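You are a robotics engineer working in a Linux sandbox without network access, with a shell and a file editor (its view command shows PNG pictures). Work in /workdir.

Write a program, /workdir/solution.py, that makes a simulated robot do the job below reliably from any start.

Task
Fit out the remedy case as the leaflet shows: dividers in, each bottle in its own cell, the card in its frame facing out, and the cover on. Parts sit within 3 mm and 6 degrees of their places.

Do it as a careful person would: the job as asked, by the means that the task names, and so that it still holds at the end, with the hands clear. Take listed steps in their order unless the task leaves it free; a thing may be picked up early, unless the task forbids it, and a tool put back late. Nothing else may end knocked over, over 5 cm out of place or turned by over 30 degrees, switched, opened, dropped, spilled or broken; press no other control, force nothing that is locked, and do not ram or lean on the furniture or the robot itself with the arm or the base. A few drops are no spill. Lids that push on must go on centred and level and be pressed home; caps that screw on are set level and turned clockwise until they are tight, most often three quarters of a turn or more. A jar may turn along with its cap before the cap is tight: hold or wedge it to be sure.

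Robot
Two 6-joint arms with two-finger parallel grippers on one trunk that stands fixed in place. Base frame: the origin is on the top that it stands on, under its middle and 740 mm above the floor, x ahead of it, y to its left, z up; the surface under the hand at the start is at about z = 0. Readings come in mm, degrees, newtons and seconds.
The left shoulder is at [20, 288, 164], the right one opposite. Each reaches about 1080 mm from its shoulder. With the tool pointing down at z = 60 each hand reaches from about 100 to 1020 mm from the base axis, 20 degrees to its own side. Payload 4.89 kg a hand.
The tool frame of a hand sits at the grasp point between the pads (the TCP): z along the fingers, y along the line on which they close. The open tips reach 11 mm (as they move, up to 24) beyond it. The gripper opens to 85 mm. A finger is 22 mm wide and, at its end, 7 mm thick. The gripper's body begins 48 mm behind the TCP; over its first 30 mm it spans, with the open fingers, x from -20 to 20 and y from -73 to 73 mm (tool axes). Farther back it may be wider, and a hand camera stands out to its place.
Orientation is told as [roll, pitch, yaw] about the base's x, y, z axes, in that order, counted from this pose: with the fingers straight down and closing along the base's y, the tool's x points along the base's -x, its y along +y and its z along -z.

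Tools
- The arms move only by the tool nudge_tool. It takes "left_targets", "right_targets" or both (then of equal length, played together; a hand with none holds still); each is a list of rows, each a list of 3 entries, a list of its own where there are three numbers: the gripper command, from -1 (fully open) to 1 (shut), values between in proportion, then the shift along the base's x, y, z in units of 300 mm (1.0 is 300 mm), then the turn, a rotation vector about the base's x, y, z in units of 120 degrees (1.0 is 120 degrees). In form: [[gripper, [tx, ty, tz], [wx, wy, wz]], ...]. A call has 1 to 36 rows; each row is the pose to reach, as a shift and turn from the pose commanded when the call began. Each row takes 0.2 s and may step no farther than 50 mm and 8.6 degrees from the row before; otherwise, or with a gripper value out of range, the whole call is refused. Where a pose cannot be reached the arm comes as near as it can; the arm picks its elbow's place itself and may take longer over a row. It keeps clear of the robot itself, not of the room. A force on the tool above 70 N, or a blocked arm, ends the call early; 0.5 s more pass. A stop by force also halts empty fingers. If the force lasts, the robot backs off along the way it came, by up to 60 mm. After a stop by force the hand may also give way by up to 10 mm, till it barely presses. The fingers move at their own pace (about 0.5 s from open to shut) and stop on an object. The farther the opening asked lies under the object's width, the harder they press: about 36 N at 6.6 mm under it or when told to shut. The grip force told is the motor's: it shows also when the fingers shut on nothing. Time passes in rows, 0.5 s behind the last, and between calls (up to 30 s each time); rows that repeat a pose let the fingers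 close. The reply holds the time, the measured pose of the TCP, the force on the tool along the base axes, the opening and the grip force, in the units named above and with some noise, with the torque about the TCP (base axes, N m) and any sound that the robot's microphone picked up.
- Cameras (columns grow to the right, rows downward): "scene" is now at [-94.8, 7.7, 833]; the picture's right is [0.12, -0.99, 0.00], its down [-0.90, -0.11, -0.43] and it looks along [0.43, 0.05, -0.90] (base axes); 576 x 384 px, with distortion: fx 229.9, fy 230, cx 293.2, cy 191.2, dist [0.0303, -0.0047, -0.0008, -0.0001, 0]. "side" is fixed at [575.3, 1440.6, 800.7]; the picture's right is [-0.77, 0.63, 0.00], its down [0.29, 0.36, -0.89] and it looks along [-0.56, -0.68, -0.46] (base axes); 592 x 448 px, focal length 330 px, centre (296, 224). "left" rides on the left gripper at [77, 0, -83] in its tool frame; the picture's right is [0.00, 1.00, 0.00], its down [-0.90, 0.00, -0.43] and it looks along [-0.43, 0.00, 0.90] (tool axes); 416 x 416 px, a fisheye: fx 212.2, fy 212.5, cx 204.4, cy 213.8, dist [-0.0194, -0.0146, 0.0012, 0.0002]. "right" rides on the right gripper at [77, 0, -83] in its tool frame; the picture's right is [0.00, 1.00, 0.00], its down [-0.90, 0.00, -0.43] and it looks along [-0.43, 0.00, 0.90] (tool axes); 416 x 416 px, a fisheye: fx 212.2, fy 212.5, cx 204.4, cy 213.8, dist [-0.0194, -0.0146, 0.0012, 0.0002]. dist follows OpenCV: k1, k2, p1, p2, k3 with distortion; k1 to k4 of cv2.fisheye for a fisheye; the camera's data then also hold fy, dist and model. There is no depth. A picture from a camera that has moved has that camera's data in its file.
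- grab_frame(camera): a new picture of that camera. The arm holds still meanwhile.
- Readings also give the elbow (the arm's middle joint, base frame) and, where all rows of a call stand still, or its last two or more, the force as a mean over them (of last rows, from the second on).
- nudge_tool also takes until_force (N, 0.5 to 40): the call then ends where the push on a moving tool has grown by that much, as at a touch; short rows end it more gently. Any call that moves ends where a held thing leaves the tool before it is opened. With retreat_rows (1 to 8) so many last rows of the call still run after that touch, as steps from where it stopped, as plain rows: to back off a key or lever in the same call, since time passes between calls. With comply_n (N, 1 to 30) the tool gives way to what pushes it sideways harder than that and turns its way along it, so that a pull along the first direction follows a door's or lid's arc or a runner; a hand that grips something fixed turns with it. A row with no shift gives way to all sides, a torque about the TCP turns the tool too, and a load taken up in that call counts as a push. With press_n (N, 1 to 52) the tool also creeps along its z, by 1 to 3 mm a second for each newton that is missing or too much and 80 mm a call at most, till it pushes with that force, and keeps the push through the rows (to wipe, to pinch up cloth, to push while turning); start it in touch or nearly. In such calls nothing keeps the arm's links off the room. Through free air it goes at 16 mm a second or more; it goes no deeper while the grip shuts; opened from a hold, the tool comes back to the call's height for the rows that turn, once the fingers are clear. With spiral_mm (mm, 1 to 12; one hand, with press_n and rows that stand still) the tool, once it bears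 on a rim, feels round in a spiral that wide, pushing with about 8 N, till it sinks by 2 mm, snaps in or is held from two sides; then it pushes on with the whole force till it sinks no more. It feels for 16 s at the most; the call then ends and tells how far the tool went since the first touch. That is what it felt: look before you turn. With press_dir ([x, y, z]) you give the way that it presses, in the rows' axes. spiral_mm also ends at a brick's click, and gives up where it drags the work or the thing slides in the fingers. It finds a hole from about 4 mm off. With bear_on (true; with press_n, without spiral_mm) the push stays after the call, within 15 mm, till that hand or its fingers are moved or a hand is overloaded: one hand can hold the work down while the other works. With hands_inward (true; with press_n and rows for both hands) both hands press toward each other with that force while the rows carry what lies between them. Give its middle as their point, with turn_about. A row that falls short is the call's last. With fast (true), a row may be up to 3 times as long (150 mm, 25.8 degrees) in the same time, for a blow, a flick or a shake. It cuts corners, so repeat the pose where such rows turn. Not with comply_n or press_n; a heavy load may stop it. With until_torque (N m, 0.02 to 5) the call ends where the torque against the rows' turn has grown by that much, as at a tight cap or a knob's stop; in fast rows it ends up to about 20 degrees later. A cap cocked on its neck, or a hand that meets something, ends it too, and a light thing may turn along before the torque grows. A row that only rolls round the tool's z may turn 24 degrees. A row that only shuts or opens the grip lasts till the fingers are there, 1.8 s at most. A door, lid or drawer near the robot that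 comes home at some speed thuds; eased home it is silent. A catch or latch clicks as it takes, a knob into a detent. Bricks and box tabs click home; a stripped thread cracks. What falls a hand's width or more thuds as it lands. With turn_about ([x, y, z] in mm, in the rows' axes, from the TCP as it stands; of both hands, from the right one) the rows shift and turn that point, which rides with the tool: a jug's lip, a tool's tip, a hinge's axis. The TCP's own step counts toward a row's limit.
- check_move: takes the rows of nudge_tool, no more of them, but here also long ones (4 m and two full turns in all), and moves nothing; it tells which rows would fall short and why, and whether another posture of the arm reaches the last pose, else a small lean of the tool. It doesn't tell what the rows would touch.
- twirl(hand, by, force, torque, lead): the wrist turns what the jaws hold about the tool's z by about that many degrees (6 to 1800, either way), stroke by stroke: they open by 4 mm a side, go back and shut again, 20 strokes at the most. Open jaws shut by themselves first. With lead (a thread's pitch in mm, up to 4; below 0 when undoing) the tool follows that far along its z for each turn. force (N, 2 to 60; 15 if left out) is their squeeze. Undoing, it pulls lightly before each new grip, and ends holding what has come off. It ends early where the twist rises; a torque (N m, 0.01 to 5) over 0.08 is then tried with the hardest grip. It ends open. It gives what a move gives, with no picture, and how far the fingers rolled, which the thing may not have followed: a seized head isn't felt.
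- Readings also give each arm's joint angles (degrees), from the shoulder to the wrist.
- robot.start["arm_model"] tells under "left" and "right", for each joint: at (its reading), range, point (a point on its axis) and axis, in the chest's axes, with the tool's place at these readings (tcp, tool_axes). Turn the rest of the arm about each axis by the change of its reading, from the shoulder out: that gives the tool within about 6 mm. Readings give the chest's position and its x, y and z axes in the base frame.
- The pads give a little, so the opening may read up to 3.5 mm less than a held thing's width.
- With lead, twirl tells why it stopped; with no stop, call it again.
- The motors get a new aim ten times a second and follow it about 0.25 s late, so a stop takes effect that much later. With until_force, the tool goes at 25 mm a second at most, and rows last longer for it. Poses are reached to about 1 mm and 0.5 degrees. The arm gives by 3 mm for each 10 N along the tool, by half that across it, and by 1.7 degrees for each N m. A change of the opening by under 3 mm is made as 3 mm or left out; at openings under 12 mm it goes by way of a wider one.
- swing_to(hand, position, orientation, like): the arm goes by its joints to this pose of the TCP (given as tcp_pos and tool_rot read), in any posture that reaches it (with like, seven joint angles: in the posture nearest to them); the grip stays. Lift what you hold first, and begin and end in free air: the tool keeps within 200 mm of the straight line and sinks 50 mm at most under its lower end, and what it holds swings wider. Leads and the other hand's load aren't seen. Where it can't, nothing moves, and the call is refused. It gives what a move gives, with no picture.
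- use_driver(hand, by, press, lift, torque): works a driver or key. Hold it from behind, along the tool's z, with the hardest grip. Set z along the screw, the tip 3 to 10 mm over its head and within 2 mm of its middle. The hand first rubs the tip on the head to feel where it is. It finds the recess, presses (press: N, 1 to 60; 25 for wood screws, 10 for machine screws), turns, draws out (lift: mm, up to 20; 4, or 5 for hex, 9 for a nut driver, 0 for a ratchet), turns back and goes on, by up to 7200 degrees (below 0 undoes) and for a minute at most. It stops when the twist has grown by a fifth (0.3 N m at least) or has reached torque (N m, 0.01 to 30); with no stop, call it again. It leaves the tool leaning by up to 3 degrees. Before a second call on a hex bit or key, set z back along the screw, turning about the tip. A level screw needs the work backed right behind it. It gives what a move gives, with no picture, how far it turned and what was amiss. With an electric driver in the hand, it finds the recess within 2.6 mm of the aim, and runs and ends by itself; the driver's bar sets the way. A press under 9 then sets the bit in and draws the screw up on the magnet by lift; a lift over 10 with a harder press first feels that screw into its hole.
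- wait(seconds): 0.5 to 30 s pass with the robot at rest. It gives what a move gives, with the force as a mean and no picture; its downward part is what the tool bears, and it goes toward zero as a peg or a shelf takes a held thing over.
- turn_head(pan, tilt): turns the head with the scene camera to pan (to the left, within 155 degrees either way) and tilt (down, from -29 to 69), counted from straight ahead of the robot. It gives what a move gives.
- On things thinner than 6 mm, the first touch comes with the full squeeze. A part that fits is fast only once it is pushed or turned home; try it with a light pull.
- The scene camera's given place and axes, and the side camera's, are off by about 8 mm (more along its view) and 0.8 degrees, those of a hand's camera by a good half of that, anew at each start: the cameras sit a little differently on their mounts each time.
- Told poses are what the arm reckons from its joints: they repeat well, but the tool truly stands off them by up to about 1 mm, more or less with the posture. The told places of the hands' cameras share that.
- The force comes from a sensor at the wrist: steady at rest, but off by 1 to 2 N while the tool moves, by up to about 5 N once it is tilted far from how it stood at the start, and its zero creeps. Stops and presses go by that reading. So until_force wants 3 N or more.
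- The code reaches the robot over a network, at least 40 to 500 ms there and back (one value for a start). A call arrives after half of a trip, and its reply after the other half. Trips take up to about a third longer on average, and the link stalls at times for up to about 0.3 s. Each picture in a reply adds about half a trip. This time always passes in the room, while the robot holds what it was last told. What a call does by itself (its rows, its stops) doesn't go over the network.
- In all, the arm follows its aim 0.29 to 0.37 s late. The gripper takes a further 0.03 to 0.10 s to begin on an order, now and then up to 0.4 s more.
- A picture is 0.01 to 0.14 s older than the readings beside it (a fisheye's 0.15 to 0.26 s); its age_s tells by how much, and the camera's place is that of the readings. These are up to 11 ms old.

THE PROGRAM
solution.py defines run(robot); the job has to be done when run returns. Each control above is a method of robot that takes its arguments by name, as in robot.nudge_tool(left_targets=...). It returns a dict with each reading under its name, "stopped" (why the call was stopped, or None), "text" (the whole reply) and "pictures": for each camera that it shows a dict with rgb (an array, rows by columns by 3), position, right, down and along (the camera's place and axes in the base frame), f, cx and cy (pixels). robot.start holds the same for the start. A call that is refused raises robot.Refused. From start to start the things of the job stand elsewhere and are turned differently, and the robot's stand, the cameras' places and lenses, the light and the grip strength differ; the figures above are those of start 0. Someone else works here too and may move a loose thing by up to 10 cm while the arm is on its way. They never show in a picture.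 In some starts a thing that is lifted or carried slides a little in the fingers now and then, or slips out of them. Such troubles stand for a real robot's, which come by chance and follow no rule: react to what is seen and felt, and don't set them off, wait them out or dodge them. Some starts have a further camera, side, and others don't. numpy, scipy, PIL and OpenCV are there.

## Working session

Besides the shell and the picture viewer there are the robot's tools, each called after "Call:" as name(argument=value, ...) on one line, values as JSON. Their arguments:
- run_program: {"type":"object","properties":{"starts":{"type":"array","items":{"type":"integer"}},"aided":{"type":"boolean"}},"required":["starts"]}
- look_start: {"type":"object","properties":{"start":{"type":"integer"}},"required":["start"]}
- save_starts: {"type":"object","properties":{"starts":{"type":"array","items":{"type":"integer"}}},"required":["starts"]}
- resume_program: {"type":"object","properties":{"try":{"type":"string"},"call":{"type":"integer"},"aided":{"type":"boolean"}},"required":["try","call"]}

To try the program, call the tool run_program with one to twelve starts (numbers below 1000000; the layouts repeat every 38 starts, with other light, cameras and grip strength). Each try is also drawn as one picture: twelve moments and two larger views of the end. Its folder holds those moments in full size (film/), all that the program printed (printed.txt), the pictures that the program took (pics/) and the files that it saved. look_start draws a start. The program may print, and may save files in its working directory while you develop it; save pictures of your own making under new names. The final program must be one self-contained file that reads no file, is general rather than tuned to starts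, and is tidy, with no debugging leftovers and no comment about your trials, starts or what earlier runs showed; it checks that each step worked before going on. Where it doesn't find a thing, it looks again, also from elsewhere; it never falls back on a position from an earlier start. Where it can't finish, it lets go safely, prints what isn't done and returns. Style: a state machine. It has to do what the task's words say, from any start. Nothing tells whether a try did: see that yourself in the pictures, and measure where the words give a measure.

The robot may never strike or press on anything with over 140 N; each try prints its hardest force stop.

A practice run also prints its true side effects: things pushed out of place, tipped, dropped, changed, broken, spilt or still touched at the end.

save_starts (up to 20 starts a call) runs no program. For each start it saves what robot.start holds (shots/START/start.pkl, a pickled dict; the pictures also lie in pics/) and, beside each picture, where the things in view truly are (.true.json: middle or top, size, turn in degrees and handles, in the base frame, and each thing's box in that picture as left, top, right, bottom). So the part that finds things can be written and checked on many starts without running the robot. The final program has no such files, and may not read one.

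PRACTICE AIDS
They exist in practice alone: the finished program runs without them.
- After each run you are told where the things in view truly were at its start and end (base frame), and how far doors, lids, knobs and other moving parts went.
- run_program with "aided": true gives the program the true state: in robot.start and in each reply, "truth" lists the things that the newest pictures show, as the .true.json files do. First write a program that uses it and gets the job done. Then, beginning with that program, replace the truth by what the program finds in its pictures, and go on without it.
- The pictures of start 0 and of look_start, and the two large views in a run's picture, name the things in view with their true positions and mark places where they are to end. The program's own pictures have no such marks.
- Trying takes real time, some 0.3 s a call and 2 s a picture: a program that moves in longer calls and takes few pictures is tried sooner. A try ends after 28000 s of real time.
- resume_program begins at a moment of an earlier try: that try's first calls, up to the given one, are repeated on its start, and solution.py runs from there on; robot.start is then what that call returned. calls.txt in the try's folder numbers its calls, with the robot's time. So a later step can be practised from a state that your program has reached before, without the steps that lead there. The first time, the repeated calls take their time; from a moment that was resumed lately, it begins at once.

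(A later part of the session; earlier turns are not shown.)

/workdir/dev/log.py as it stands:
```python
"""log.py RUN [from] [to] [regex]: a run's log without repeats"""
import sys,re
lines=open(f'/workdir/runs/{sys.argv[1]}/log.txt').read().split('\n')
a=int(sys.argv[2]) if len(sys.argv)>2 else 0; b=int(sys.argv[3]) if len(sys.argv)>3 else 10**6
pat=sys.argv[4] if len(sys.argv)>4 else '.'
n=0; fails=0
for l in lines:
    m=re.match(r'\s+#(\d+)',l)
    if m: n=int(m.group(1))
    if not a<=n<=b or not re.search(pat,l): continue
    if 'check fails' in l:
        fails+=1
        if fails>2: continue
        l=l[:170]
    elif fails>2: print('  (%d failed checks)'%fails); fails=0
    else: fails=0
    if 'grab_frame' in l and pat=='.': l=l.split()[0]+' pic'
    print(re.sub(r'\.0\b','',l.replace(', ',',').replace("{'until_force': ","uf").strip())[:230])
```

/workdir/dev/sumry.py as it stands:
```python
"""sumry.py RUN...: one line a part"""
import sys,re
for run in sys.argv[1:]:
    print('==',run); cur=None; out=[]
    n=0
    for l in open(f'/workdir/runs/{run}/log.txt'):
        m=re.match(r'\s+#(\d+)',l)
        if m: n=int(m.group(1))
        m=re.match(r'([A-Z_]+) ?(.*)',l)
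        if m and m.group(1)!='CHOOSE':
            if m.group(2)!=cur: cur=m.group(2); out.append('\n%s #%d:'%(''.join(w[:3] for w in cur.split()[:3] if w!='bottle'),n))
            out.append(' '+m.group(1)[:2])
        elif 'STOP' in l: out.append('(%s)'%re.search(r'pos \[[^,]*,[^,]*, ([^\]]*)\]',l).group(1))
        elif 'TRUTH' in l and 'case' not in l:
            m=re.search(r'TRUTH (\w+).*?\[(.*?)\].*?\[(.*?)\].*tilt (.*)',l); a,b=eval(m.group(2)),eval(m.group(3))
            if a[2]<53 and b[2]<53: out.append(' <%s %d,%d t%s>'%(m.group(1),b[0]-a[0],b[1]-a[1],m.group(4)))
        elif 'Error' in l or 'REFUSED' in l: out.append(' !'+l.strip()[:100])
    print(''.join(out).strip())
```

Call:
run_program(starts=[76,77,78,79,80,81,82,83,84,85,86,87], aided=true)

```text
start 76: the program ran to its end; ended at 947 s after 466 calls; force stops 0; side effects: none; picture: runs/035_start76/film.png
truly, at the start (base frame, mm): walnut remedy case middle [257.0, 46.0, 24.0], turned -86.0 degrees; long divider middle [299.0, 280.0, 22.0], turned -90.0 degrees; long divider middle [335.0, 280.0, 22.0], turned -90.0 degrees; short divider middle [191.0, 279.0, 22.0], turned -90.0 degrees; short divider middle [227.0, 279.0, 22.0], turned -90.0 degrees; short divider middle [263.0, 280.0, 22.0], turned -90.0 degrees; yarrow dropper bottle middle [176.0, -314.0, 52.0], turned 82.0 degrees; arnica dropper bottle middle [269.0, -102.0, 52.0], turned -89.0 degrees; valerian dropper bottle middle [247.0, -320.0, 52.0], turned 103.0 degrees; nettle dropper bottle middle [476.0, -310.0, 52.0], turned 32.0 degrees; sage spray bottle middle [351.0, -317.0, 47.0], turned 90.0 degrees; chamomile spray bottle middle [106.0, 67.0, 47.0], turned 80.0 degrees; hawthorn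 spray bottle middle [109.0, -131.0, 47.0], turned 107.0 degrees; juniper spray bottle middle [392.0, -110.0, 47.0], turned -91.0 degrees; skullcap pill bottle middle [335.0, -108.0, 35.0], turned 81.0 degrees; fennel pill bottle middle [96.0, -238.0, 35.0], turned -179.0 degrees
truly, at the end (base frame, mm): walnut remedy case middle [261.0, 47.0, 24.0], turned -86.0 degrees; long divider middle [243.0, 46.0, 24.0], turned -86.0 degrees; long divider middle [287.0, 49.0, 24.0], turned 94.0 degrees; short divider middle [262.0, 92.0, 24.0], turned -176.0 degrees; short divider middle [269.0, 3.0, 24.0], turned 4.0 degrees; short divider middle [265.0, 48.0, 24.0], turned 4.0 degrees; yarrow dropper bottle middle [303.0, 116.0, 60.0], turned 117.0 degrees; arnica dropper bottle middle [307.0, 73.0, 60.0], turned -54.0 degrees; valerian dropper bottle middle [309.0, 28.0, 60.0], turned -162.0 degrees; nettle dropper bottle middle [313.0, -16.0, 60.0], turned 96.0 degrees; sage spray bottle middle [259.0, 114.0, 55.0], turned 95.0 degrees; chamomile spray bottle middle [263.0, 69.0, 55.0], turned 55.0 degrees; hawthorn spray bottle middle [266.0, 24.0, 55.0], turned 97.0 degrees; juniper spray bottle middle [269.0, -19.0, 55.0], turned -72.0 degrees; skullcap pill bottle middle [215.0, 110.0, 43.0], turned 56.0 degrees; fennel pill bottle middle [218.0, 66.0, 43.0], turned -144.0 degrees
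The case is fitted out.
calls 466 real 1706 cpu 97 tries 1111111111111111111

start 77: the program ran to its end; ended at 978 s after 456 calls; force stops 0; side effects: none; picture: runs/035_start77/film.png
truly, at the start (base frame, mm): walnut remedy case middle [262.0, 201.0, 24.0], turned -90.0 degrees; long divider middle [375.0, 415.0, 22.0], turned -104.0 degrees; long divider middle [410.0, 406.0, 22.0], turned -104.0 degrees; short divider middle [270.0, 441.0, 22.0], turned -104.0 degrees; short divider middle [305.0, 432.0, 22.0], turned -104.0 degrees; short divider middle [340.0, 424.0, 22.0], turned -104.0 degrees; yarrow dropper bottle middle [241.0, 51.0, 52.0], turned 78.0 degrees; arnica dropper bottle middle [80.0, 145.0, 52.0], turned 28.0 degrees; valerian dropper bottle middle [368.0, -35.0, 52.0], turned -110.0 degrees; nettle dropper bottle middle [303.0, -154.0, 52.0], turned 2.0 degrees; sage spray bottle middle [128.0, 23.0, 47.0], turned -147.0 degrees; chamomile spray bottle middle [86.0, -119.0, 47.0], turned -13.0 degrees; hawthorn spray bottle middle [96.0, -40.0, 47.0], turned 51.0 degrees; juniper spray bottle middle [247.0, -45.0, 47.0], turned 115.0 degrees; skullcap pill bottle middle [140.0, 263.0, 35.0], turned -158.0 degrees; fennel pill bottle middle [24.0, 227.0, 35.0], turned 62.0 degrees
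truly, at the end (base frame, mm): walnut remedy case middle [257.0, 203.0, 24.0], turned -90.0 degrees; long divider middle [239.0, 203.0, 24.0], turned 90.0 degrees; long divider middle [283.0, 203.0, 24.0], turned -90.0 degrees; short divider middle [261.0, 247.0, 24.0], turned 180.0 degrees; short divider middle [261.0, 159.0, 24.0], turned 180.0 degrees; short divider middle [261.0, 203.0, 24.0], turned 180.0 degrees; yarrow dropper bottle middle [305.0, 269.0, 60.0], turned 78.0 degrees; arnica dropper bottle middle [305.0, 225.0, 60.0], turned 13.0 degrees; valerian dropper bottle middle [305.0, 181.0, 60.0], turned -80.0 degrees; nettle dropper bottle middle [305.0, 137.0, 60.0], turned 32.0 degrees; sage spray bottle middle [261.0, 269.0, 55.0], turned 168.0 degrees; chamomile spray bottle middle [261.0, 226.0, 55.0], turned -28.0 degrees; hawthorn spray bottle middle [260.0, 181.0, 55.0], turned -39.0 degrees; juniper spray bottle middle [261.0, 137.0, 55.0], turned 114.0 degrees; skullcap pill bottle middle [216.0, 269.0, 43.0], turned 131.0 degrees; fennel pill bottle middle [217.0, 225.0, 43.0], turned 32.0 degrees
The case is fitted out.
calls 456 real 1806 cpu 100 tries 1111111111111111111

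start 78: the program ran to its end; ended at 965 s after 534 calls; force stops 0; side effects: none; picture: runs/035_start78/film.png
truly, at the start (base frame, mm): walnut remedy case middle [310.0, 159.0, 24.0], turned -87.0 degrees; long divider middle [317.0, 377.0, 22.0], turned -75.0 degrees; long divider middle [352.0, 386.0, 22.0], turned -75.0 degrees; short divider middle [213.0, 349.0, 22.0], turned -75.0 degrees; short divider middle [248.0, 359.0, 22.0], turned -75.0 degrees; short divider middle [282.0, 368.0, 22.0], turned -75.0 degrees; yarrow dropper bottle middle [121.0, -242.0, 52.0], turned -17.0 degrees; arnica dropper bottle middle [332.0, 4.0, 52.0], turned -177.0 degrees; valerian dropper bottle middle [407.0, -227.0, 52.0], turned -176.0 degrees; nettle dropper bottle middle [477.0, -197.0, 52.0], turned -34.0 degrees; sage spray bottle middle [366.0, -67.0, 47.0], turned -168.0 degrees; chamomile spray bottle middle [295.0, -123.0, 47.0], turned 154.0 degrees; hawthorn spray bottle middle [226.0, -22.0, 47.0], turned -7.0 degrees; juniper spray bottle middle [223.0, -133.0, 47.0], turned 120.0 degrees; skullcap pill bottle middle [139.0, -137.0, 35.0], turned -17.0 degrees; fennel pill bottle middle [165.0, 203.0, 35.0], turned -173.0 degrees
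truly, at the end (base frame, mm): walnut remedy case middle [315.0, 163.0, 24.0], turned -87.0 degrees; long divider middle [296.0, 162.0, 24.0], turned 93.0 degrees; long divider middle [340.0, 165.0, 24.0], turned 93.0 degrees; short divider middle [316.0, 207.0, 24.0], turned 3.0 degrees; short divider middle [321.0, 119.0, 24.0], turned 3.0 degrees; short divider middle [319.0, 163.0, 24.0], turned 3.0 degrees; yarrow dropper bottle middle [357.0, 230.0, 60.0], turned -13.0 degrees; arnica dropper bottle middle [360.0, 188.0, 60.0], turned -159.0 degrees; valerian dropper bottle middle [364.0, 143.0, 60.0], turned -130.0 degrees; nettle dropper bottle middle [366.0, 100.0, 60.0], turned 14.0 degrees; sage spray bottle middle [315.0, 230.0, 55.0], turned 166.0 degrees; chamomile spray bottle middle [317.0, 185.0, 55.0], turned 178.0 degrees; hawthorn spray bottle middle [319.0, 141.0, 55.0], turned -4.0 degrees; juniper spray bottle middle [322.0, 99.0, 55.0], turned 48.0 degrees; skullcap pill bottle middle [270.0, 227.0, 43.0], turned -59.0 degrees; fennel pill bottle middle [273.0, 183.0, 43.0], turned 159.0 degrees
The case is fitted out.
calls 534 real 1783 cpu 112 tries 1111111121111111111

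start 79: the program ran to its end; ended at 1457 s after 678 calls; force stops 0; side effects: none; picture: runs/035_start79/film.png
truly, at the start (base frame, mm): walnut remedy case middle [191.0, 196.0, 24.0], turned -179.0 degrees; long divider middle [356.0, 410.0, 22.0], turned -93.0 degrees; long divider middle [392.0, 408.0, 22.0], turned -93.0 degrees; short divider middle [248.0, 416.0, 22.0], turned -93.0 degrees; short divider middle [284.0, 414.0, 22.0], turned -93.0 degrees; short divider middle [320.0, 412.0, 22.0], turned -93.0 degrees; yarrow dropper bottle middle [390.0, 43.0, 52.0], turned -15.0 degrees; arnica dropper bottle middle [322.0, -242.0, 52.0], turned -112.0 degrees; valerian dropper bottle middle [96.0, -134.0, 52.0], turned 21.0 degrees; nettle dropper bottle middle [462.0, -143.0, 52.0], turned 25.0 degrees; sage spray bottle middle [125.0, 44.0, 47.0], turned -117.0 degrees; chamomile spray bottle middle [314.0, 64.0, 47.0], turned 103.0 degrees; hawthorn spray bottle middle [328.0, -146.0, 47.0], turned -6.0 degrees; juniper spray bottle middle [477.0, 4.0, 47.0], turned -45.0 degrees; skullcap pill bottle middle [460.0, -76.0, 35.0], turned 125.0 degrees; fennel pill bottle middle [323.0, -40.0, 35.0], turned -127.0 degrees
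truly, at the end (base frame, mm): walnut remedy case middle [189.0, 198.0, 24.0], turned -179.0 degrees; long divider middle [189.0, 217.0, 24.0], turned -179.0 degrees; long divider middle [190.0, 173.0, 24.0], turned -179.0 degrees; short divider middle [234.0, 195.0, 24.0], turned -89.0 degrees; short divider middle [146.0, 194.0, 24.0], turned 91.0 degrees; short divider middle [190.0, 194.0, 24.0], turned 91.0 degrees; yarrow dropper bottle middle [255.0, 151.0, 60.0], turned -90.0 degrees; arnica dropper bottle middle [212.0, 151.0, 60.0], turned -94.0 degrees; valerian dropper bottle middle [168.0, 149.0, 60.0], turned -9.0 degrees; nettle dropper bottle middle [124.0, 149.0, 60.0], turned 41.0 degrees; sage spray bottle middle [255.0, 195.0, 55.0], turned -116.0 degrees; chamomile spray bottle middle [211.0, 194.0, 55.0], turned 103.0 degrees; hawthorn spray bottle middle [168.0, 194.0, 55.0], turned 9.0 degrees; juniper spray bottle middle [123.0, 193.0, 55.0], turned -120.0 degrees; skullcap pill bottle middle [255.0, 238.0, 43.0], turned 159.0 degrees; fennel pill bottle middle [211.0, 239.0, 43.0], turned 64.0 degrees
The case is fitted out.
calls 678 real 2435 cpu 150 tries 1111133311111141113

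start 80: the program ran to its end; ended at 980 s after 498 calls; force stops 0; side effects: none; picture: runs/035_start80/film.png
truly, at the start (base frame, mm): walnut remedy case middle [317.0, 46.0, 24.0], turned -92.0 degrees; long divider middle [340.0, 315.0, 22.0], turned -57.0 degrees; long divider middle [370.0, 335.0, 22.0], turned -57.0 degrees; short divider middle [250.0, 256.0, 22.0], turned -57.0 degrees; short divider middle [280.0, 276.0, 22.0], turned -57.0 degrees; short divider middle [310.0, 296.0, 22.0], turned -57.0 degrees; yarrow dropper bottle middle [399.0, -119.0, 52.0], turned 15.0 degrees; arnica dropper bottle middle [132.0, 25.0, 52.0], turned -176.0 degrees; valerian dropper bottle middle [574.0, -195.0, 52.0], turned 152.0 degrees; nettle dropper bottle middle [289.0, -170.0, 52.0], turned 76.0 degrees; sage spray bottle middle [201.0, -107.0, 47.0], turned -47.0 degrees; chamomile spray bottle middle [492.0, 244.0, 47.0], turned -111.0 degrees; hawthorn spray bottle middle [414.0, -268.0, 47.0], turned 150.0 degrees; juniper spray bottle middle [339.0, -284.0, 47.0], turned -126.0 degrees; skullcap pill bottle middle [198.0, 27.0, 35.0], turned 111.0 degrees; fennel pill bottle middle [187.0, -331.0, 35.0], turned 93.0 degrees
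truly, at the end (base frame, mm): walnut remedy case middle [317.0, 41.0, 24.0], turned -91.0 degrees; long divider middle [299.0, 42.0, 24.0], turned -91.0 degrees; long divider middle [343.0, 41.0, 24.0], turned -91.0 degrees; short divider middle [320.0, -3.0, 24.0], turned -1.0 degrees; short divider middle [321.0, 41.0, 24.0], turned -1.0 degrees; yarrow dropper bottle middle [366.0, 105.0, 60.0], turned 28.0 degrees; valerian dropper bottle middle [365.0, 18.0, 60.0], turned -165.0 degrees; nettle dropper bottle middle [363.0, -26.0, 60.0], turned 104.0 degrees; sage spray bottle middle [322.0, 107.0, 55.0], turned -94.0 degrees; chamomile spray bottle middle [322.0, 64.0, 55.0], turned -113.0 degrees; hawthorn spray bottle middle [320.0, 19.0, 55.0], turned -161.0 degrees; juniper spray bottle middle [319.0, -25.0, 55.0], turned -83.0 degrees; fennel pill bottle middle [279.0, 64.0, 43.0], turned 46.0 degrees; ginger pill bottle middle [276.0, 20.0, 43.0], turned -7.0 degrees; cayenne pill bottle middle [275.0, -25.0, 43.0], turned -30.0 degrees; first aid card middle [243.0, 44.0, 35.0], turned -92.0 degrees
The case is fitted out.
calls 498 real 1750 cpu 125 tries 1111311111111111111

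start 81: the program ran to its end; ended at 944 s after 508 calls; force stops 0; side effects: none; picture: runs/035_start81/film.png
truly, at the start (base frame, mm): walnut remedy case middle [230.0, 67.0, 24.0], turned 76.0 degrees; long divider middle [475.0, 261.0, 22.0], turned -110.0 degrees; long divider middle [509.0, 249.0, 22.0], turned -110.0 degrees; short divider middle [374.0, 298.0, 22.0], turned -110.0 degrees; short divider middle [408.0, 286.0, 22.0], turned -110.0 degrees; short divider middle [442.0, 273.0, 22.0], turned -110.0 degrees; yarrow dropper bottle middle [486.0, -151.0, 52.0], turned 78.0 degrees; arnica dropper bottle middle [119.0, -88.0, 52.0], turned -101.0 degrees; valerian dropper bottle middle [245.0, -221.0, 52.0], turned -56.0 degrees; nettle dropper bottle middle [239.0, -110.0, 52.0], turned 104.0 degrees; sage spray bottle middle [378.0, -276.0, 47.0], turned -10.0 degrees; chamomile spray bottle middle [429.0, -140.0, 47.0], turned -79.0 degrees; hawthorn spray bottle middle [279.0, -302.0, 47.0], turned -89.0 degrees; juniper spray bottle middle [315.0, -80.0, 47.0], turned -4.0 degrees; skullcap pill bottle middle [380.0, -39.0, 35.0], turned -12.0 degrees; fennel pill bottle middle [318.0, -194.0, 35.0], turned 145.0 degrees
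truly, at the end (base frame, mm): walnut remedy case middle [224.0, 68.0, 24.0], turned 76.0 degrees; long divider middle [242.0, 63.0, 24.0], turned -103.0 degrees; long divider middle [199.0, 73.0, 24.0], turned -103.0 degrees; short divider middle [211.0, 25.0, 24.0], turned 167.0 degrees; short divider middle [231.0, 111.0, 24.0], turned 166.0 degrees; short divider middle [220.0, 68.0, 24.0], turned 167.0 degrees; yarrow dropper bottle middle [163.0, 14.0, 60.0], turned 65.0 degrees; arnica dropper bottle middle [172.0, 57.0, 60.0], turned -99.0 degrees; valerian dropper bottle middle [184.0, 100.0, 60.0], turned -69.0 degrees; nettle dropper bottle middle [194.0, 143.0, 60.0], turned 91.0 degrees; sage spray bottle middle [205.0, 4.0, 55.0], turned 4.0 degrees; chamomile spray bottle middle [215.0, 46.0, 55.0], turned -2.0 degrees; hawthorn spray bottle middle [225.0, 89.0, 55.0], turned 8.0 degrees; juniper spray bottle middle [236.0, 133.0, 55.0], turned -17.0 degrees; skullcap pill bottle middle [248.0, -6.0, 43.0], turned -10.0 degrees; fennel pill bottle middle [258.0, 37.0, 43.0], turned 147.0 degrees
The case is fitted out.
calls 508 real 1731 cpu 118 tries 1111111111111111131

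start 82: the program ran to its end; ended at 921 s after 499 calls; force stops 0; side effects: none; picture: runs/035_start82/film.png
truly, at the start (base frame, mm): walnut remedy case middle [308.0, 142.0, 24.0], turned -93.0 degrees; long divider middle [397.0, 354.0, 22.0], turned -103.0 degrees; long divider middle [432.0, 346.0, 22.0], turned -103.0 degrees; short divider middle [292.0, 379.0, 22.0], turned -103.0 degrees; short divider middle [327.0, 370.0, 22.0], turned -103.0 degrees; short divider middle [362.0, 362.0, 22.0], turned -103.0 degrees; yarrow dropper bottle middle [58.0, -139.0, 52.0], turned -173.0 degrees; arnica dropper bottle middle [339.0, -24.0, 52.0], turned -109.0 degrees; valerian dropper bottle middle [441.0, -82.0, 52.0], turned -35.0 degrees; nettle dropper bottle middle [114.0, -102.0, 52.0], turned -88.0 degrees; sage spray bottle middle [141.0, -34.0, 47.0], turned 22.0 degrees; chamomile spray bottle middle [406.0, -20.0, 47.0], turned -121.0 degrees; hawthorn spray bottle middle [182.0, 234.0, 47.0], turned -34.0 degrees; juniper spray bottle middle [207.0, -16.0, 47.0], turned -47.0 degrees; skullcap pill bottle middle [303.0, -134.0, 35.0], turned -159.0 degrees; fennel pill bottle middle [157.0, 96.0, 35.0], turned -102.0 degrees
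truly, at the end (base frame, mm): walnut remedy case middle [302.0, 138.0, 24.0], turned -94.0 degrees; long divider middle [284.0, 139.0, 24.0], turned -94.0 degrees; long divider middle [328.0, 136.0, 24.0], turned -94.0 degrees; short divider middle [309.0, 181.0, 24.0], turned 176.0 degrees; short divider middle [304.0, 94.0, 24.0], turned 176.0 degrees; short divider middle [306.0, 138.0, 24.0], turned 176.0 degrees; yarrow dropper bottle middle [354.0, 200.0, 60.0], turned -102.0 degrees; arnica dropper bottle middle [352.0, 156.0, 60.0], turned -128.0 degrees; valerian dropper bottle middle [348.0, 111.0, 60.0], turned 37.0 degrees; nettle dropper bottle middle [345.0, 69.0, 60.0], turned -77.0 degrees; sage spray bottle middle [311.0, 203.0, 55.0], turned 63.0 degrees; chamomile spray bottle middle [308.0, 159.0, 55.0], turned -125.0 degrees; hawthorn spray bottle middle [305.0, 116.0, 55.0], turned -158.0 degrees; juniper spray bottle middle [301.0, 72.0, 55.0], turned -35.0 degrees; skullcap pill bottle middle [267.0, 205.0, 43.0], turned -118.0 degrees; fennel pill bottle middle [264.0, 163.0, 43.0], turned -106.0 degrees
The case is fitted out.
calls 499 real 1719 cpu 113 tries 1111111311111111111

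start 83: the program ran to its end; ended at 938 s after 457 calls; force stops 0; side effects: none; picture: runs/035_start83/film.png
truly, at the start (base frame, mm): walnut remedy case middle [225.0, 94.0, 24.0], turned -89.0 degrees; long divider middle [386.0, 352.0, 22.0], turned -76.0 degrees; long divider middle [421.0, 360.0, 22.0], turned -76.0 degrees; short divider middle [282.0, 325.0, 22.0], turned -76.0 degrees; short divider middle [317.0, 334.0, 22.0], turned -76.0 degrees; short divider middle [352.0, 343.0, 22.0], turned -76.0 degrees; yarrow dropper bottle middle [421.0, -165.0, 52.0], turned -52.0 degrees; arnica dropper bottle middle [357.0, -174.0, 52.0], turned 17.0 degrees; valerian dropper bottle middle [297.0, -52.0, 52.0], turned -46.0 degrees; sage spray bottle middle [176.0, -100.0, 47.0], turned 127.0 degrees; chamomile spray bottle middle [372.0, -97.0, 47.0], turned -70.0 degrees; hawthorn spray bottle middle [239.0, -183.0, 47.0], turned -64.0 degrees; juniper spray bottle middle [487.0, -161.0, 47.0], turned -176.0 degrees; skullcap pill bottle middle [459.0, -48.0, 35.0], turned 126.0 degrees; fennel pill bottle middle [60.0, 90.0, 35.0], turned 115.0 degrees; ginger pill bottle middle [85.0, -22.0, 35.0], turned -61.0 degrees
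truly, at the end (base frame, mm): walnut remedy case middle [222.0, 90.0, 24.0], turned -89.0 degrees; long divider middle [204.0, 90.0, 24.0], turned -89.0 degrees; long divider middle [248.0, 91.0, 24.0], turned -89.0 degrees; short divider middle [225.0, 135.0, 24.0], turned -179.0 degrees; short divider middle [227.0, 46.0, 24.0], turned 1.0 degrees; short divider middle [226.0, 90.0, 24.0], turned -179.0 degrees; yarrow dropper bottle middle [268.0, 156.0, 60.0], turned -6.0 degrees; arnica dropper bottle middle [269.0, 113.0, 60.0], turned 63.0 degrees; valerian dropper bottle middle [270.0, 69.0, 60.0], turned -30.0 degrees; nettle dropper bottle middle [270.0, 26.0, 60.0], turned -68.0 degrees; sage spray bottle middle [225.0, 156.0, 55.0], turned 82.0 degrees; chamomile spray bottle middle [226.0, 113.0, 55.0], turned -54.0 degrees; hawthorn spray bottle middle [226.0, 68.0, 55.0], turned -48.0 degrees; juniper spray bottle middle [227.0, 25.0, 55.0], turned -145.0 degrees; skullcap pill bottle middle [181.0, 156.0, 43.0], turned 97.0 degrees; fennel pill bottle middle [181.0, 111.0, 43.0], turned 71.0 degrees
The case is fitted out.
calls 457 real 1681 cpu 106 tries 1111111111111111111

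start 84: the program ran to its end; ended at 844 s after 455 calls; force stops 0; side effects: none; picture: runs/035_start84/film.png
truly, at the start (base frame, mm): walnut remedy case middle [315.0, 63.0, 24.0], turned -89.0 degrees; long divider middle [293.0, 309.0, 22.0], turned -61.0 degrees; long divider middle [324.0, 326.0, 22.0], turned -61.0 degrees; short divider middle [199.0, 256.0, 22.0], turned -61.0 degrees; short divider middle [230.0, 273.0, 22.0], turned -61.0 degrees; short divider middle [262.0, 291.0, 22.0], turned -61.0 degrees; yarrow dropper bottle middle [125.0, -109.0, 52.0], turned 25.0 degrees; arnica dropper bottle middle [142.0, 85.0, 52.0], turned -1.0 degrees; valerian dropper bottle middle [207.0, -317.0, 52.0], turned 84.0 degrees; nettle dropper bottle middle [616.0, -209.0, 52.0], turned 90.0 degrees; sage spray bottle middle [294.0, -150.0, 47.0], turned 159.0 degrees; chamomile spray bottle middle [503.0, 271.0, 47.0], turned -57.0 degrees; hawthorn spray bottle middle [579.0, -283.0, 47.0], turned 164.0 degrees; juniper spray bottle middle [315.0, -246.0, 47.0], turned -131.0 degrees; skullcap pill bottle middle [410.0, -367.0, 35.0], turned 114.0 degrees; fennel pill bottle middle [240.0, -92.0, 35.0], turned -180.0 degrees
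truly, at the end (base frame, mm): walnut remedy case middle [321.0, 58.0, 24.0], turned -89.0 degrees; long divider middle [303.0, 58.0, 24.0], turned -89.0 degrees; long divider middle [347.0, 58.0, 24.0], turned -89.0 degrees; short divider middle [325.0, 102.0, 24.0], turned 1.0 degrees; short divider middle [325.0, 14.0, 24.0], turned 1.0 degrees; short divider middle [325.0, 58.0, 24.0], turned 1.0 degrees; yarrow dropper bottle middle [368.0, 123.0, 60.0], turned 71.0 degrees; arnica dropper bottle middle [368.0, 80.0, 60.0], turned 0.0 degrees; valerian dropper bottle middle [369.0, 37.0, 60.0], turned 100.0 degrees; nettle dropper bottle middle [370.0, -7.0, 60.0], turned 136.0 degrees; sage spray bottle middle [324.0, 124.0, 55.0], turned 130.0 degrees; chamomile spray bottle middle [325.0, 80.0, 55.0], turned -101.0 degrees; hawthorn spray bottle middle [325.0, 37.0, 55.0], turned 120.0 degrees; juniper spray bottle middle [324.0, -8.0, 55.0], turned -100.0 degrees; skullcap pill bottle middle [280.0, 123.0, 43.0], turned 130.0 degrees; fennel pill bottle middle [281.0, 78.0, 43.0], turned -179.0 degrees
The case is fitted out.
calls 455 real 1622 cpu 95 tries 1111111111111111111

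start 85: the program ran to its end; ended at 918 s after 475 calls; force stops 0; side effects: none; picture: runs/035_start85/film.png
truly, at the start (base frame, mm): walnut remedy case middle [294.0, 13.0, 24.0], turned -106.0 degrees; long divider middle [343.0, 291.0, 22.0], turned -78.0 degrees; long divider middle [378.0, 299.0, 22.0], turned -78.0 degrees; short divider middle [237.0, 268.0, 22.0], turned -78.0 degrees; short divider middle [272.0, 276.0, 22.0], turned -78.0 degrees; short divider middle [307.0, 284.0, 22.0], turned -78.0 degrees; yarrow dropper bottle middle [316.0, -156.0, 52.0], turned 112.0 degrees; arnica dropper bottle middle [402.0, -174.0, 52.0], turned 5.0 degrees; valerian dropper bottle middle [452.0, -280.0, 52.0], turned 33.0 degrees; nettle dropper bottle middle [219.0, -144.0, 52.0], turned -51.0 degrees; sage spray bottle middle [314.0, -269.0, 47.0], turned 96.0 degrees; chamomile spray bottle middle [441.0, -109.0, 47.0], turned 40.0 degrees; hawthorn spray bottle middle [87.0, 42.0, 47.0], turned 74.0 degrees; juniper spray bottle middle [97.0, -203.0, 47.0], turned 168.0 degrees; skullcap pill bottle middle [149.0, 67.0, 35.0], turned -54.0 degrees; fennel pill bottle middle [129.0, -86.0, 35.0], turned 162.0 degrees
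truly, at the end (base frame, mm): walnut remedy case middle [297.0, 8.0, 24.0], turned -106.0 degrees; long divider middle [280.0, 13.0, 24.0], turned -106.0 degrees; long divider middle [323.0, 1.0, 24.0], turned -106.0 degrees; short divider middle [314.0, 50.0, 24.0], turned -16.0 degrees; short divider middle [290.0, -35.0, 24.0], turned -16.0 degrees; short divider middle [301.0, 7.0, 24.0], turned -16.0 degrees; yarrow dropper bottle middle [361.0, 58.0, 60.0], turned 141.0 degrees; arnica dropper bottle middle [349.0, 17.0, 60.0], turned -25.0 degrees; valerian dropper bottle middle [338.0, -26.0, 60.0], turned 77.0 degrees; nettle dropper bottle middle [326.0, -69.0, 60.0], turned -36.0 degrees; sage spray bottle middle [319.0, 71.0, 55.0], turned 81.0 degrees; chamomile spray bottle middle [307.0, 28.0, 55.0], turned 40.0 degrees; hawthorn spray bottle middle [295.0, -14.0, 55.0], turned 44.0 degrees; juniper spray bottle middle [284.0, -57.0, 55.0], turned -117.0 degrees; skullcap pill bottle middle [276.0, 82.0, 43.0], turned -129.0 degrees; fennel pill bottle middle [265.0, 39.0, 43.0], turned 131.0 degrees
The case is fitted out.
calls 475 real 1746 cpu 102 tries 1111111121111111111

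start 86: the program ran to its end; ended at 872 s after 451 calls; force stops 0; side effects: none; picture: runs/035_start86/film.png
truly, at the start (base frame, mm): walnut remedy case middle [307.0, 109.0, 24.0], turned -86.0 degrees; long divider middle [474.0, 345.0, 22.0], turned -78.0 degrees; long divider middle [509.0, 353.0, 22.0], turned -78.0 degrees; short divider middle [368.0, 322.0, 22.0], turned -78.0 degrees; short divider middle [404.0, 330.0, 22.0], turned -78.0 degrees; short divider middle [439.0, 337.0, 22.0], turned -78.0 degrees; yarrow dropper bottle middle [167.0, 50.0, 52.0], turned 88.0 degrees; arnica dropper bottle middle [175.0, -30.0, 52.0], turned 174.0 degrees; valerian dropper bottle middle [431.0, -310.0, 52.0], turned 151.0 degrees; nettle dropper bottle middle [449.0, -89.0, 52.0], turned 2.0 degrees; sage spray bottle middle [507.0, -251.0, 47.0], turned 178.0 degrees; chamomile spray bottle middle [304.0, -103.0, 47.0], turned 146.0 degrees; hawthorn spray bottle middle [54.0, -135.0, 47.0], turned -129.0 degrees; juniper spray bottle middle [525.0, -132.0, 47.0], turned 14.0 degrees; skullcap pill bottle middle [347.0, -165.0, 35.0], turned 33.0 degrees; fennel pill bottle middle [293.0, -248.0, 35.0], turned -139.0 degrees
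truly, at the end (base frame, mm): walnut remedy case middle [313.0, 105.0, 24.0], turned -85.0 degrees; long divider middle [295.0, 103.0, 24.0], turned -85.0 degrees; long divider middle [339.0, 107.0, 24.0], turned -85.0 degrees; short divider middle [313.0, 149.0, 24.0], turned 5.0 degrees; short divider middle [321.0, 62.0, 24.0], turned 5.0 degrees; short divider middle [317.0, 105.0, 24.0], turned 5.0 degrees; yarrow dropper bottle middle [355.0, 174.0, 60.0], turned 123.0 degrees; arnica dropper bottle middle [358.0, 130.0, 60.0], turned 179.0 degrees; valerian dropper bottle middle [362.0, 88.0, 60.0], turned -145.0 degrees; nettle dropper bottle middle [367.0, 44.0, 60.0], turned 7.0 degrees; sage spray bottle middle [311.0, 171.0, 55.0], turned -178.0 degrees; chamomile spray bottle middle [315.0, 127.0, 55.0], turned -105.0 degrees; hawthorn spray bottle middle [319.0, 83.0, 55.0], turned -139.0 degrees; juniper spray bottle middle [322.0, 40.0, 55.0], turned 49.0 degrees; skullcap pill bottle middle [267.0, 168.0, 43.0], turned 22.0 degrees; fennel pill bottle middle [272.0, 123.0, 43.0], turned -105.0 degrees
The case is fitted out.
calls 451 real 1630 cpu 106 tries 1111111111111111111

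start 87: the program ran to its end; ended at 933 s after 476 calls; force stops 0; side effects: none; picture: runs/035_start87/film.png
truly, at the start (base frame, mm): walnut remedy case middle [301.0, 94.0, 24.0], turned -91.0 degrees; long divider middle [457.0, 351.0, 22.0], turned -59.0 degrees; long divider middle [488.0, 370.0, 22.0], turned -59.0 degrees; short divider middle [365.0, 294.0, 22.0], turned -59.0 degrees; short divider middle [396.0, 313.0, 22.0], turned -59.0 degrees; short divider middle [426.0, 332.0, 22.0], turned -59.0 degrees; yarrow dropper bottle middle [251.0, -174.0, 52.0], turned -152.0 degrees; arnica dropper bottle middle [96.0, 88.0, 52.0], turned 74.0 degrees; valerian dropper bottle middle [533.0, -51.0, 52.0], turned 174.0 degrees; nettle dropper bottle middle [170.0, -20.0, 52.0], turned -28.0 degrees; sage spray bottle middle [463.0, -107.0, 47.0], turned -53.0 degrees; chamomile spray bottle middle [434.0, -218.0, 47.0], turned -51.0 degrees; hawthorn spray bottle middle [588.0, -199.0, 47.0], turned -35.0 degrees; juniper spray bottle middle [239.0, -79.0, 47.0], turned -165.0 degrees; skullcap pill bottle middle [170.0, 49.0, 35.0], turned 105.0 degrees; fennel pill bottle middle [359.0, -115.0, 35.0], turned -173.0 degrees
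truly, at the end (base frame, mm): walnut remedy case middle [307.0, 91.0, 24.0], turned -91.0 degrees; long divider middle [289.0, 91.0, 24.0], turned -91.0 degrees; long divider middle [333.0, 90.0, 24.0], turned -91.0 degrees; short divider middle [312.0, 134.0, 24.0], turned -1.0 degrees; short divider middle [310.0, 47.0, 24.0], turned -1.0 degrees; short divider middle [311.0, 90.0, 24.0], turned -1.0 degrees; yarrow dropper bottle middle [356.0, 155.0, 60.0], turned -124.0 degrees; arnica dropper bottle middle [355.0, 112.0, 60.0], turned 73.0 degrees; valerian dropper bottle middle [354.0, 67.0, 60.0], turned 128.0 degrees; nettle dropper bottle middle [353.0, 24.0, 60.0], turned -30.0 degrees; sage spray bottle middle [312.0, 156.0, 55.0], turned -40.0 degrees; chamomile spray bottle middle [311.0, 112.0, 55.0], turned -53.0 degrees; hawthorn spray bottle middle [310.0, 68.0, 55.0], turned -6.0 degrees; juniper spray bottle middle [310.0, 25.0, 55.0], turned -166.0 degrees; skullcap pill bottle middle [269.0, 158.0, 43.0], turned 44.0 degrees; fennel pill bottle middle [267.0, 113.0, 43.0], turned -159.0 degrees
The case is fitted out.
calls 476 real 1689 cpu 108 tries 1111111211111111111
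```

```bash
cd /workdir; python3 dev/sumry.py $(ls runs | grep ^035) | grep -Ev '^[a-z0-9]+ #[0-9]+: (IN )?AP GR CA IN(\([0-9.]+\))+ RE CH( FI)?$|#0: SU$'; cat dev/errs2.py
```

```text
== 035_start76
== 035_start77
== 035_start78
car #440: IN
== 035_start79
grepil #337: AP GR CA(193.2) <fennel 30,-42 t90> RE SE AP GR SE(80.1) AP GR CA IN(87.1) RE CH
car #448: IN
car #505: IN
cov #606: AP GR CA(179.1) RE SE AP GR CA IN(158.7) RE CH FI
== 035_start80
shodiv3 #148: AP GR CA(128.5) RE SE AP GR CA IN(83.3)(43.4) RE CH
== 035_start81
car #386: IN AP GR CA(118.5) RE SE AP GR CA IN(89.1) RE CH
== 035_start82
car #381: IN
car #404: IN
== 035_start83
== 035_start84
== 035_start85
car #381: IN
== 035_start86
== 035_start87
car #381: IN
"""errs2.py RUNNO...: true offsets of the bottles at the end, with the case fitted to all its fixed parts"""
import sys; sys.path.insert(0,'/workdir/dev')
from lib import *
NAMES='yarrow arnica valerian nettle sage chamomile hawthorn juniper skullcap fennel ginger cayenne'.split()
HOMES=[p.home[:2,3] for p in make_parts() if p.is_bottle]
def true_case(tr,guess):
    """least squares from the told places"""
    T=guess
    obs=[]
    for t in tr:
        c=np.array(t['centre']); l=apply(inv(T),c)
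        if 'remedy' in t['name']: obs.append(((0,-4),c,(1,1)))
        elif 'divider' in t['name'] and abs(c[2]-24)<2 and norm(l[:2])<60:
            opts=[(0,22),(0,-22)] if 'long' in t['name'] else [(0,0),(44,0),(-44,0)]
            obs.append((min(opts,key=lambda o:norm(l[:2]-o)),c,(0.7,0.9) if 'long' in t['name'] else (0.9,0.7)))
    def res(v):
        M=frame(v[0],v[1],0,v[2]); return np.r_[np.concatenate([(apply(inv(M),c)[:2]-o)*w for o,c,w in obs]),(v[2]-yaw_of(guess))*1.5]
    v=least_squares(res,[*T[:2,3],yaw_of(T)]).x
    return frame(v[0],v[1],0,v[2])
def at(r,n):
    job=r.job(n); tr=r.truth(n)
    if job.scene.case is None or not any('remedy' in t['name'] for t in tr): return None,{}
    T=true_case(tr,job.scene.case); out={}
    for t in tr:
        nm=t['name'].split()[0]
        if nm in NAMES and t['centre'][2]<62:
            e=apply(inv(T),t['centre'])[:2]-HOMES[NAMES.index(nm)]
            if norm(e)<8: out[nm]=e
    return T,out
def final(r,n0=None,n1=None):
    acc={}
    for n in range(n1 or len(r.rec)-1,n0 or len(r.rec)-260,-1):
        if r.rec[n][0]=='grab_frame' and 'truth' in r.rec[n][2]:
            T,out=at(r,n)
            for k,v in out.items(): acc.setdefault(k,v)
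            if len(acc)==12: break
    return acc
if __name__=='__main__':
    E={n:[] for n in NAMES}
    for no in sys.argv[1:]:
        for d in sorted(glob.glob(f'/workdir/runs/{no}_start*'),key=lambda d:int(d.split('start')[1])):
            r=Run(os.path.basename(d))
            if not r.job(len(r.rec)-1).scene.cover.fitted: continue
            e=final(r)
            print(d.split('/')[-1],' '.join('%.1f'%norm(e[n]) if n in e else ' - ' for n in NAMES))
            for n in e: E[n].append(e[n])
    for n in NAMES:
        a=np.array(E[n]); print(n,len(a),a.mean(0),a.std(0))
    a=np.concatenate([np.array(v) for v in E.values()]); print(len(a),np.sqrt((a**2).mean(0)),np.percentile(norm(a,axis=1),[50,90,99,100]))
```

```bash
cd /workdir; python3 dev/log.py 035_start79 650 680 | cut -c1-200 | grep -v 'check fails'; python3 dev/errs2.py 035 2>/dev/null | head -12; ls runs/035_start79/film; for d in runs/03[45]_*; do grep -A4 '^CHECK cover' $d/log.txt | grep until_force | sed -E 's/.*pos \[[^,]*, [^,]*, ([^]]*)\].*/\1/' | tr '\n' ' '; done
```

```text
#650 1392s r rows 13  pos [455.5,182.5,160.1] rot [-0.2,0.2,56] F [-0.2,0.6,-0.2] T [-0.07,-0.04,-0.01] w 45.1
#651 1394s r rows 3  pos [455.5,182.5,160] rot [-0.2,0.2,56] F [-0.4,0.6,0.1] T [-0.08,-0.06,-0.01] w 49.5
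#652 pic
fit find_cover q 0.55 n 187 at [455.3,183.5,0,0,0,176] moved [0.4,-2.2,0,0,0,5]
fit find_cover q 0.55 n 187 at [455.3,183.5,0,0,0,176] moved [0.1,-2.2,0,0,0,-1]
fit find_cover q 0.56 n 186 at [455.3,183.5,0,0,0,176] moved [0.3,-2.2,0,0,0,2]
GRASP cover
#653 1396s r rows 2  pos [455.4,183.6,136.1] rot [0.1,-0.1,56] F [0.6,0.7,0.5] T [-0.11,0.11,0] w 49.3
#654 1398s r rows 7 uf6} pos [455.5,183.3,106.5] rot [0.1,-0.1,56] F [-0.2,1.2,0.2] T [-0.14,-0.02,0] w 49.3
#655 1400s r rows 3  pos [455.3,183.3,106.7] rot [0.2,-0.1,56] F [0.4,0.8,0.3] T [-0.01,0.2,-0.03] w 25.5
#656 pic
fit see_hold q 0.53 n 164 at [455.7,184.4,0,0.2,0.1,-3.6] moved [0.6,0.8,-0,0,0,0.4]
CARRY cover
#657 1404s r rows 10  pos [454.8,183.1,236.8] rot [0.2,-0.1,56] F [0.2,1.2,-2.7] T [-0.16,0.05,0] w 25.5
#659 1408s l rows 15  pos [-281.3,650.5,600.3] rot [0.1,0.2,164.8] F [0.5,-0.4,-0.1] T [0.05,0.06,0] w 16.7
#661 1412s r rows 8  pos [291.4,273.1,236.6] rot [-0.1,-0.1,60] F [0.3,0.9,-2.4] T [-0.12,0.05,0] w 25.5
#662 pic
fit see_case q 0.72 n 335 at [189.7,194.8,0,0,0,-179.6] moved [-0.5,-0.1,0,0,0,-0.3]
INSERT cover
#663 1414s r rows 4  pos [189.3,193.6,231.9] rot [-0.1,0,60] F [0,1.2,-2.5] T [-0.15,0.03,0] w 25.5
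#664 1418s r rows 14 uf5} pos [188.9,194.3,168.3] rot [-0.1,-0.1,60] F [-0.1,0.6,-2.1] T [-0.08,0,0.02] w 25.5
#665 1422s r rows 19 uf18} pos [188.8,194.5,158.7] rot [-0.1,-0.2,62.5] F [0.5,0.8,-2.1] T [-0.02,-0.03,0] w 25.5 STOP stopped in row 15 (right hand): the force on the tool changed by as much as was a
#666 pic
held hawthorn spray [-10.4,18.4,-103.6] tilt 0
fit see_hold q 0.50 n 162 at [189.3,195.3,48,0,0,4.2] moved [-0.4,-0.2,0,0,0,1.3]
fit see_hold q 0.53 n 163 at [189.1,195,48,0,0,4.4] moved [-0.6,-0.5,0,0,0,1.5]
#667 1424s r rows 3  pos [196.3,201.5,167.7] rot [0.3,3.1,58.5] F [-0.5,1.1,-2.9] T [-0.12,-0.07,0] w 25.5
#668 1432s r rows 36 uf15} pos [188.6,192.9,154.7] rot [0.3,0.5,58.7] F [0.3,0.6,-2.7] T [-0.05,-0.01,-0.01] w 25.5
#669 1435s r rows 9 uf15} pos [188.5,193,152.7] rot [0.1,0.2,58.3] F [0,0.6,-1.7] T [-0.09,0.02,0.01] w 25.5
#670 1439s r rows 12 uf20} pos [189,194.2,151] rot [0.1,-0.2,58.2] F [-0.9,-0.1,17.6] T [-0.11,0.07,-0.04] w 25.5
RELEASE cover
#671 1441s r rows 3  pos [188.9,194.1,150.9] rot [0.1,-0.1,58.2] F [0.5,0.5,0.3] T [-0.06,0.08,0] w 44.9
#672 1443s r rows 4  pos [188.6,193.1,175.8] rot [0.1,-0.1,58.2] F [-0.4,0.7,-0.2] T [-0.08,-0.04,-0.01] w 44.9
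CHECK cover
#673 1445s r rows 3  pos [188.6,193.1,175.7] rot [0.1,-0.1,58.2] F [-0.4,0.9,-0.1] T [-0.1,-0.05,-0.01] w 0
#674 1446s r rows 2  pos [188.6,193.1,175.7] rot [0.1,-0.1,58.2] F [-0.4,0.8,-0.1] T [-0.08,-0.05,-0.01] w 0
#675 1450s r rows 12 uf25} pos [188.9,193.4,168] rot [0.1,-0.2,58.2] F [-1.9,-3.2,18.2] T [-0.31,0.06,0] w 0
#676 1451s r rows 2  pos [188.4,192.5,177.9] rot [0.1,-0.1,58.2] F [-0.1,1.6,-0.2] T [-0.22,-0.01,-0.02] w 0
CHOOSE
FINISH cover
#678 1457s r rows 21  pos [449.5,-285.6,600.3] rot [-0.1,0.3,0.1] F [0,1.3,0.4] T [-0.17,0.02,-0.01] w 0
035_start76 1.1 0.3 2.0 1.1 1.2 0.6 1.0 1.5 1.1 1.5  -   - 
035_start77 0.2 1.1 0.1 0.2 0.2 1.0 1.1 0.2 0.8 0.1  -   - 
035_start78 2.3 1.2 0.8 0.3 1.0 0.3 0.8 1.8 0.9 0.5  -   - 
035_start79 1.0 0.3 1.3 1.0 0.7 1.0 0.5 1.2 1.1 0.4  -   - 
035_start80 1.1 1.0 0.8 0.9 1.1 1.2 0.3 0.1 1.2 0.6  -   - 
035_start81 0.7 0.7 1.4 0.4 0.6 1.4 1.2 0.5 0.5 0.8  -   - 
035_start82 0.7 0.8 1.8 0.6 0.7 0.7 0.5 0.7 1.5 0.5  -   - 
035_start83 1.4 0.6 0.5 1.5 0.4 0.8 0.5 0.8 0.7 0.7  -   - 
035_start84 1.5 0.9 0.6 0.9 0.4 0.2 1.0 1.6 0.7 1.6  -   - 
035_start85 1.1 0.6 0.3 1.3 0.2 0.4 0.4 0.8 0.7 1.2  -   - 
035_start86 0.8 1.3 1.2 0.9 0.5 0.2 0.4 0.7 0.9 0.9  -   - 
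035_start87 1.5 0.6 0.8 0.7 0.6 0.7 0.7 0.6 0.7 0.6  -   - 
00_0s.png
01_43s.png
02_83s.png
03_154s.png
04_226s.png
05_327s.png
06_513s.png
07_706s.png
08_919s.png
09_1076s.png
10_1258s.png
11_1457s.png
167.4 167.1 167.8 167.6 167.6 167.7 167.5 166.9 167.8 167.3 167.5 167.2 167.1 167.4 167.6 168.0 167.6 167.6 168.3 167.8 167.7 167.8 167.5 167.6 
```

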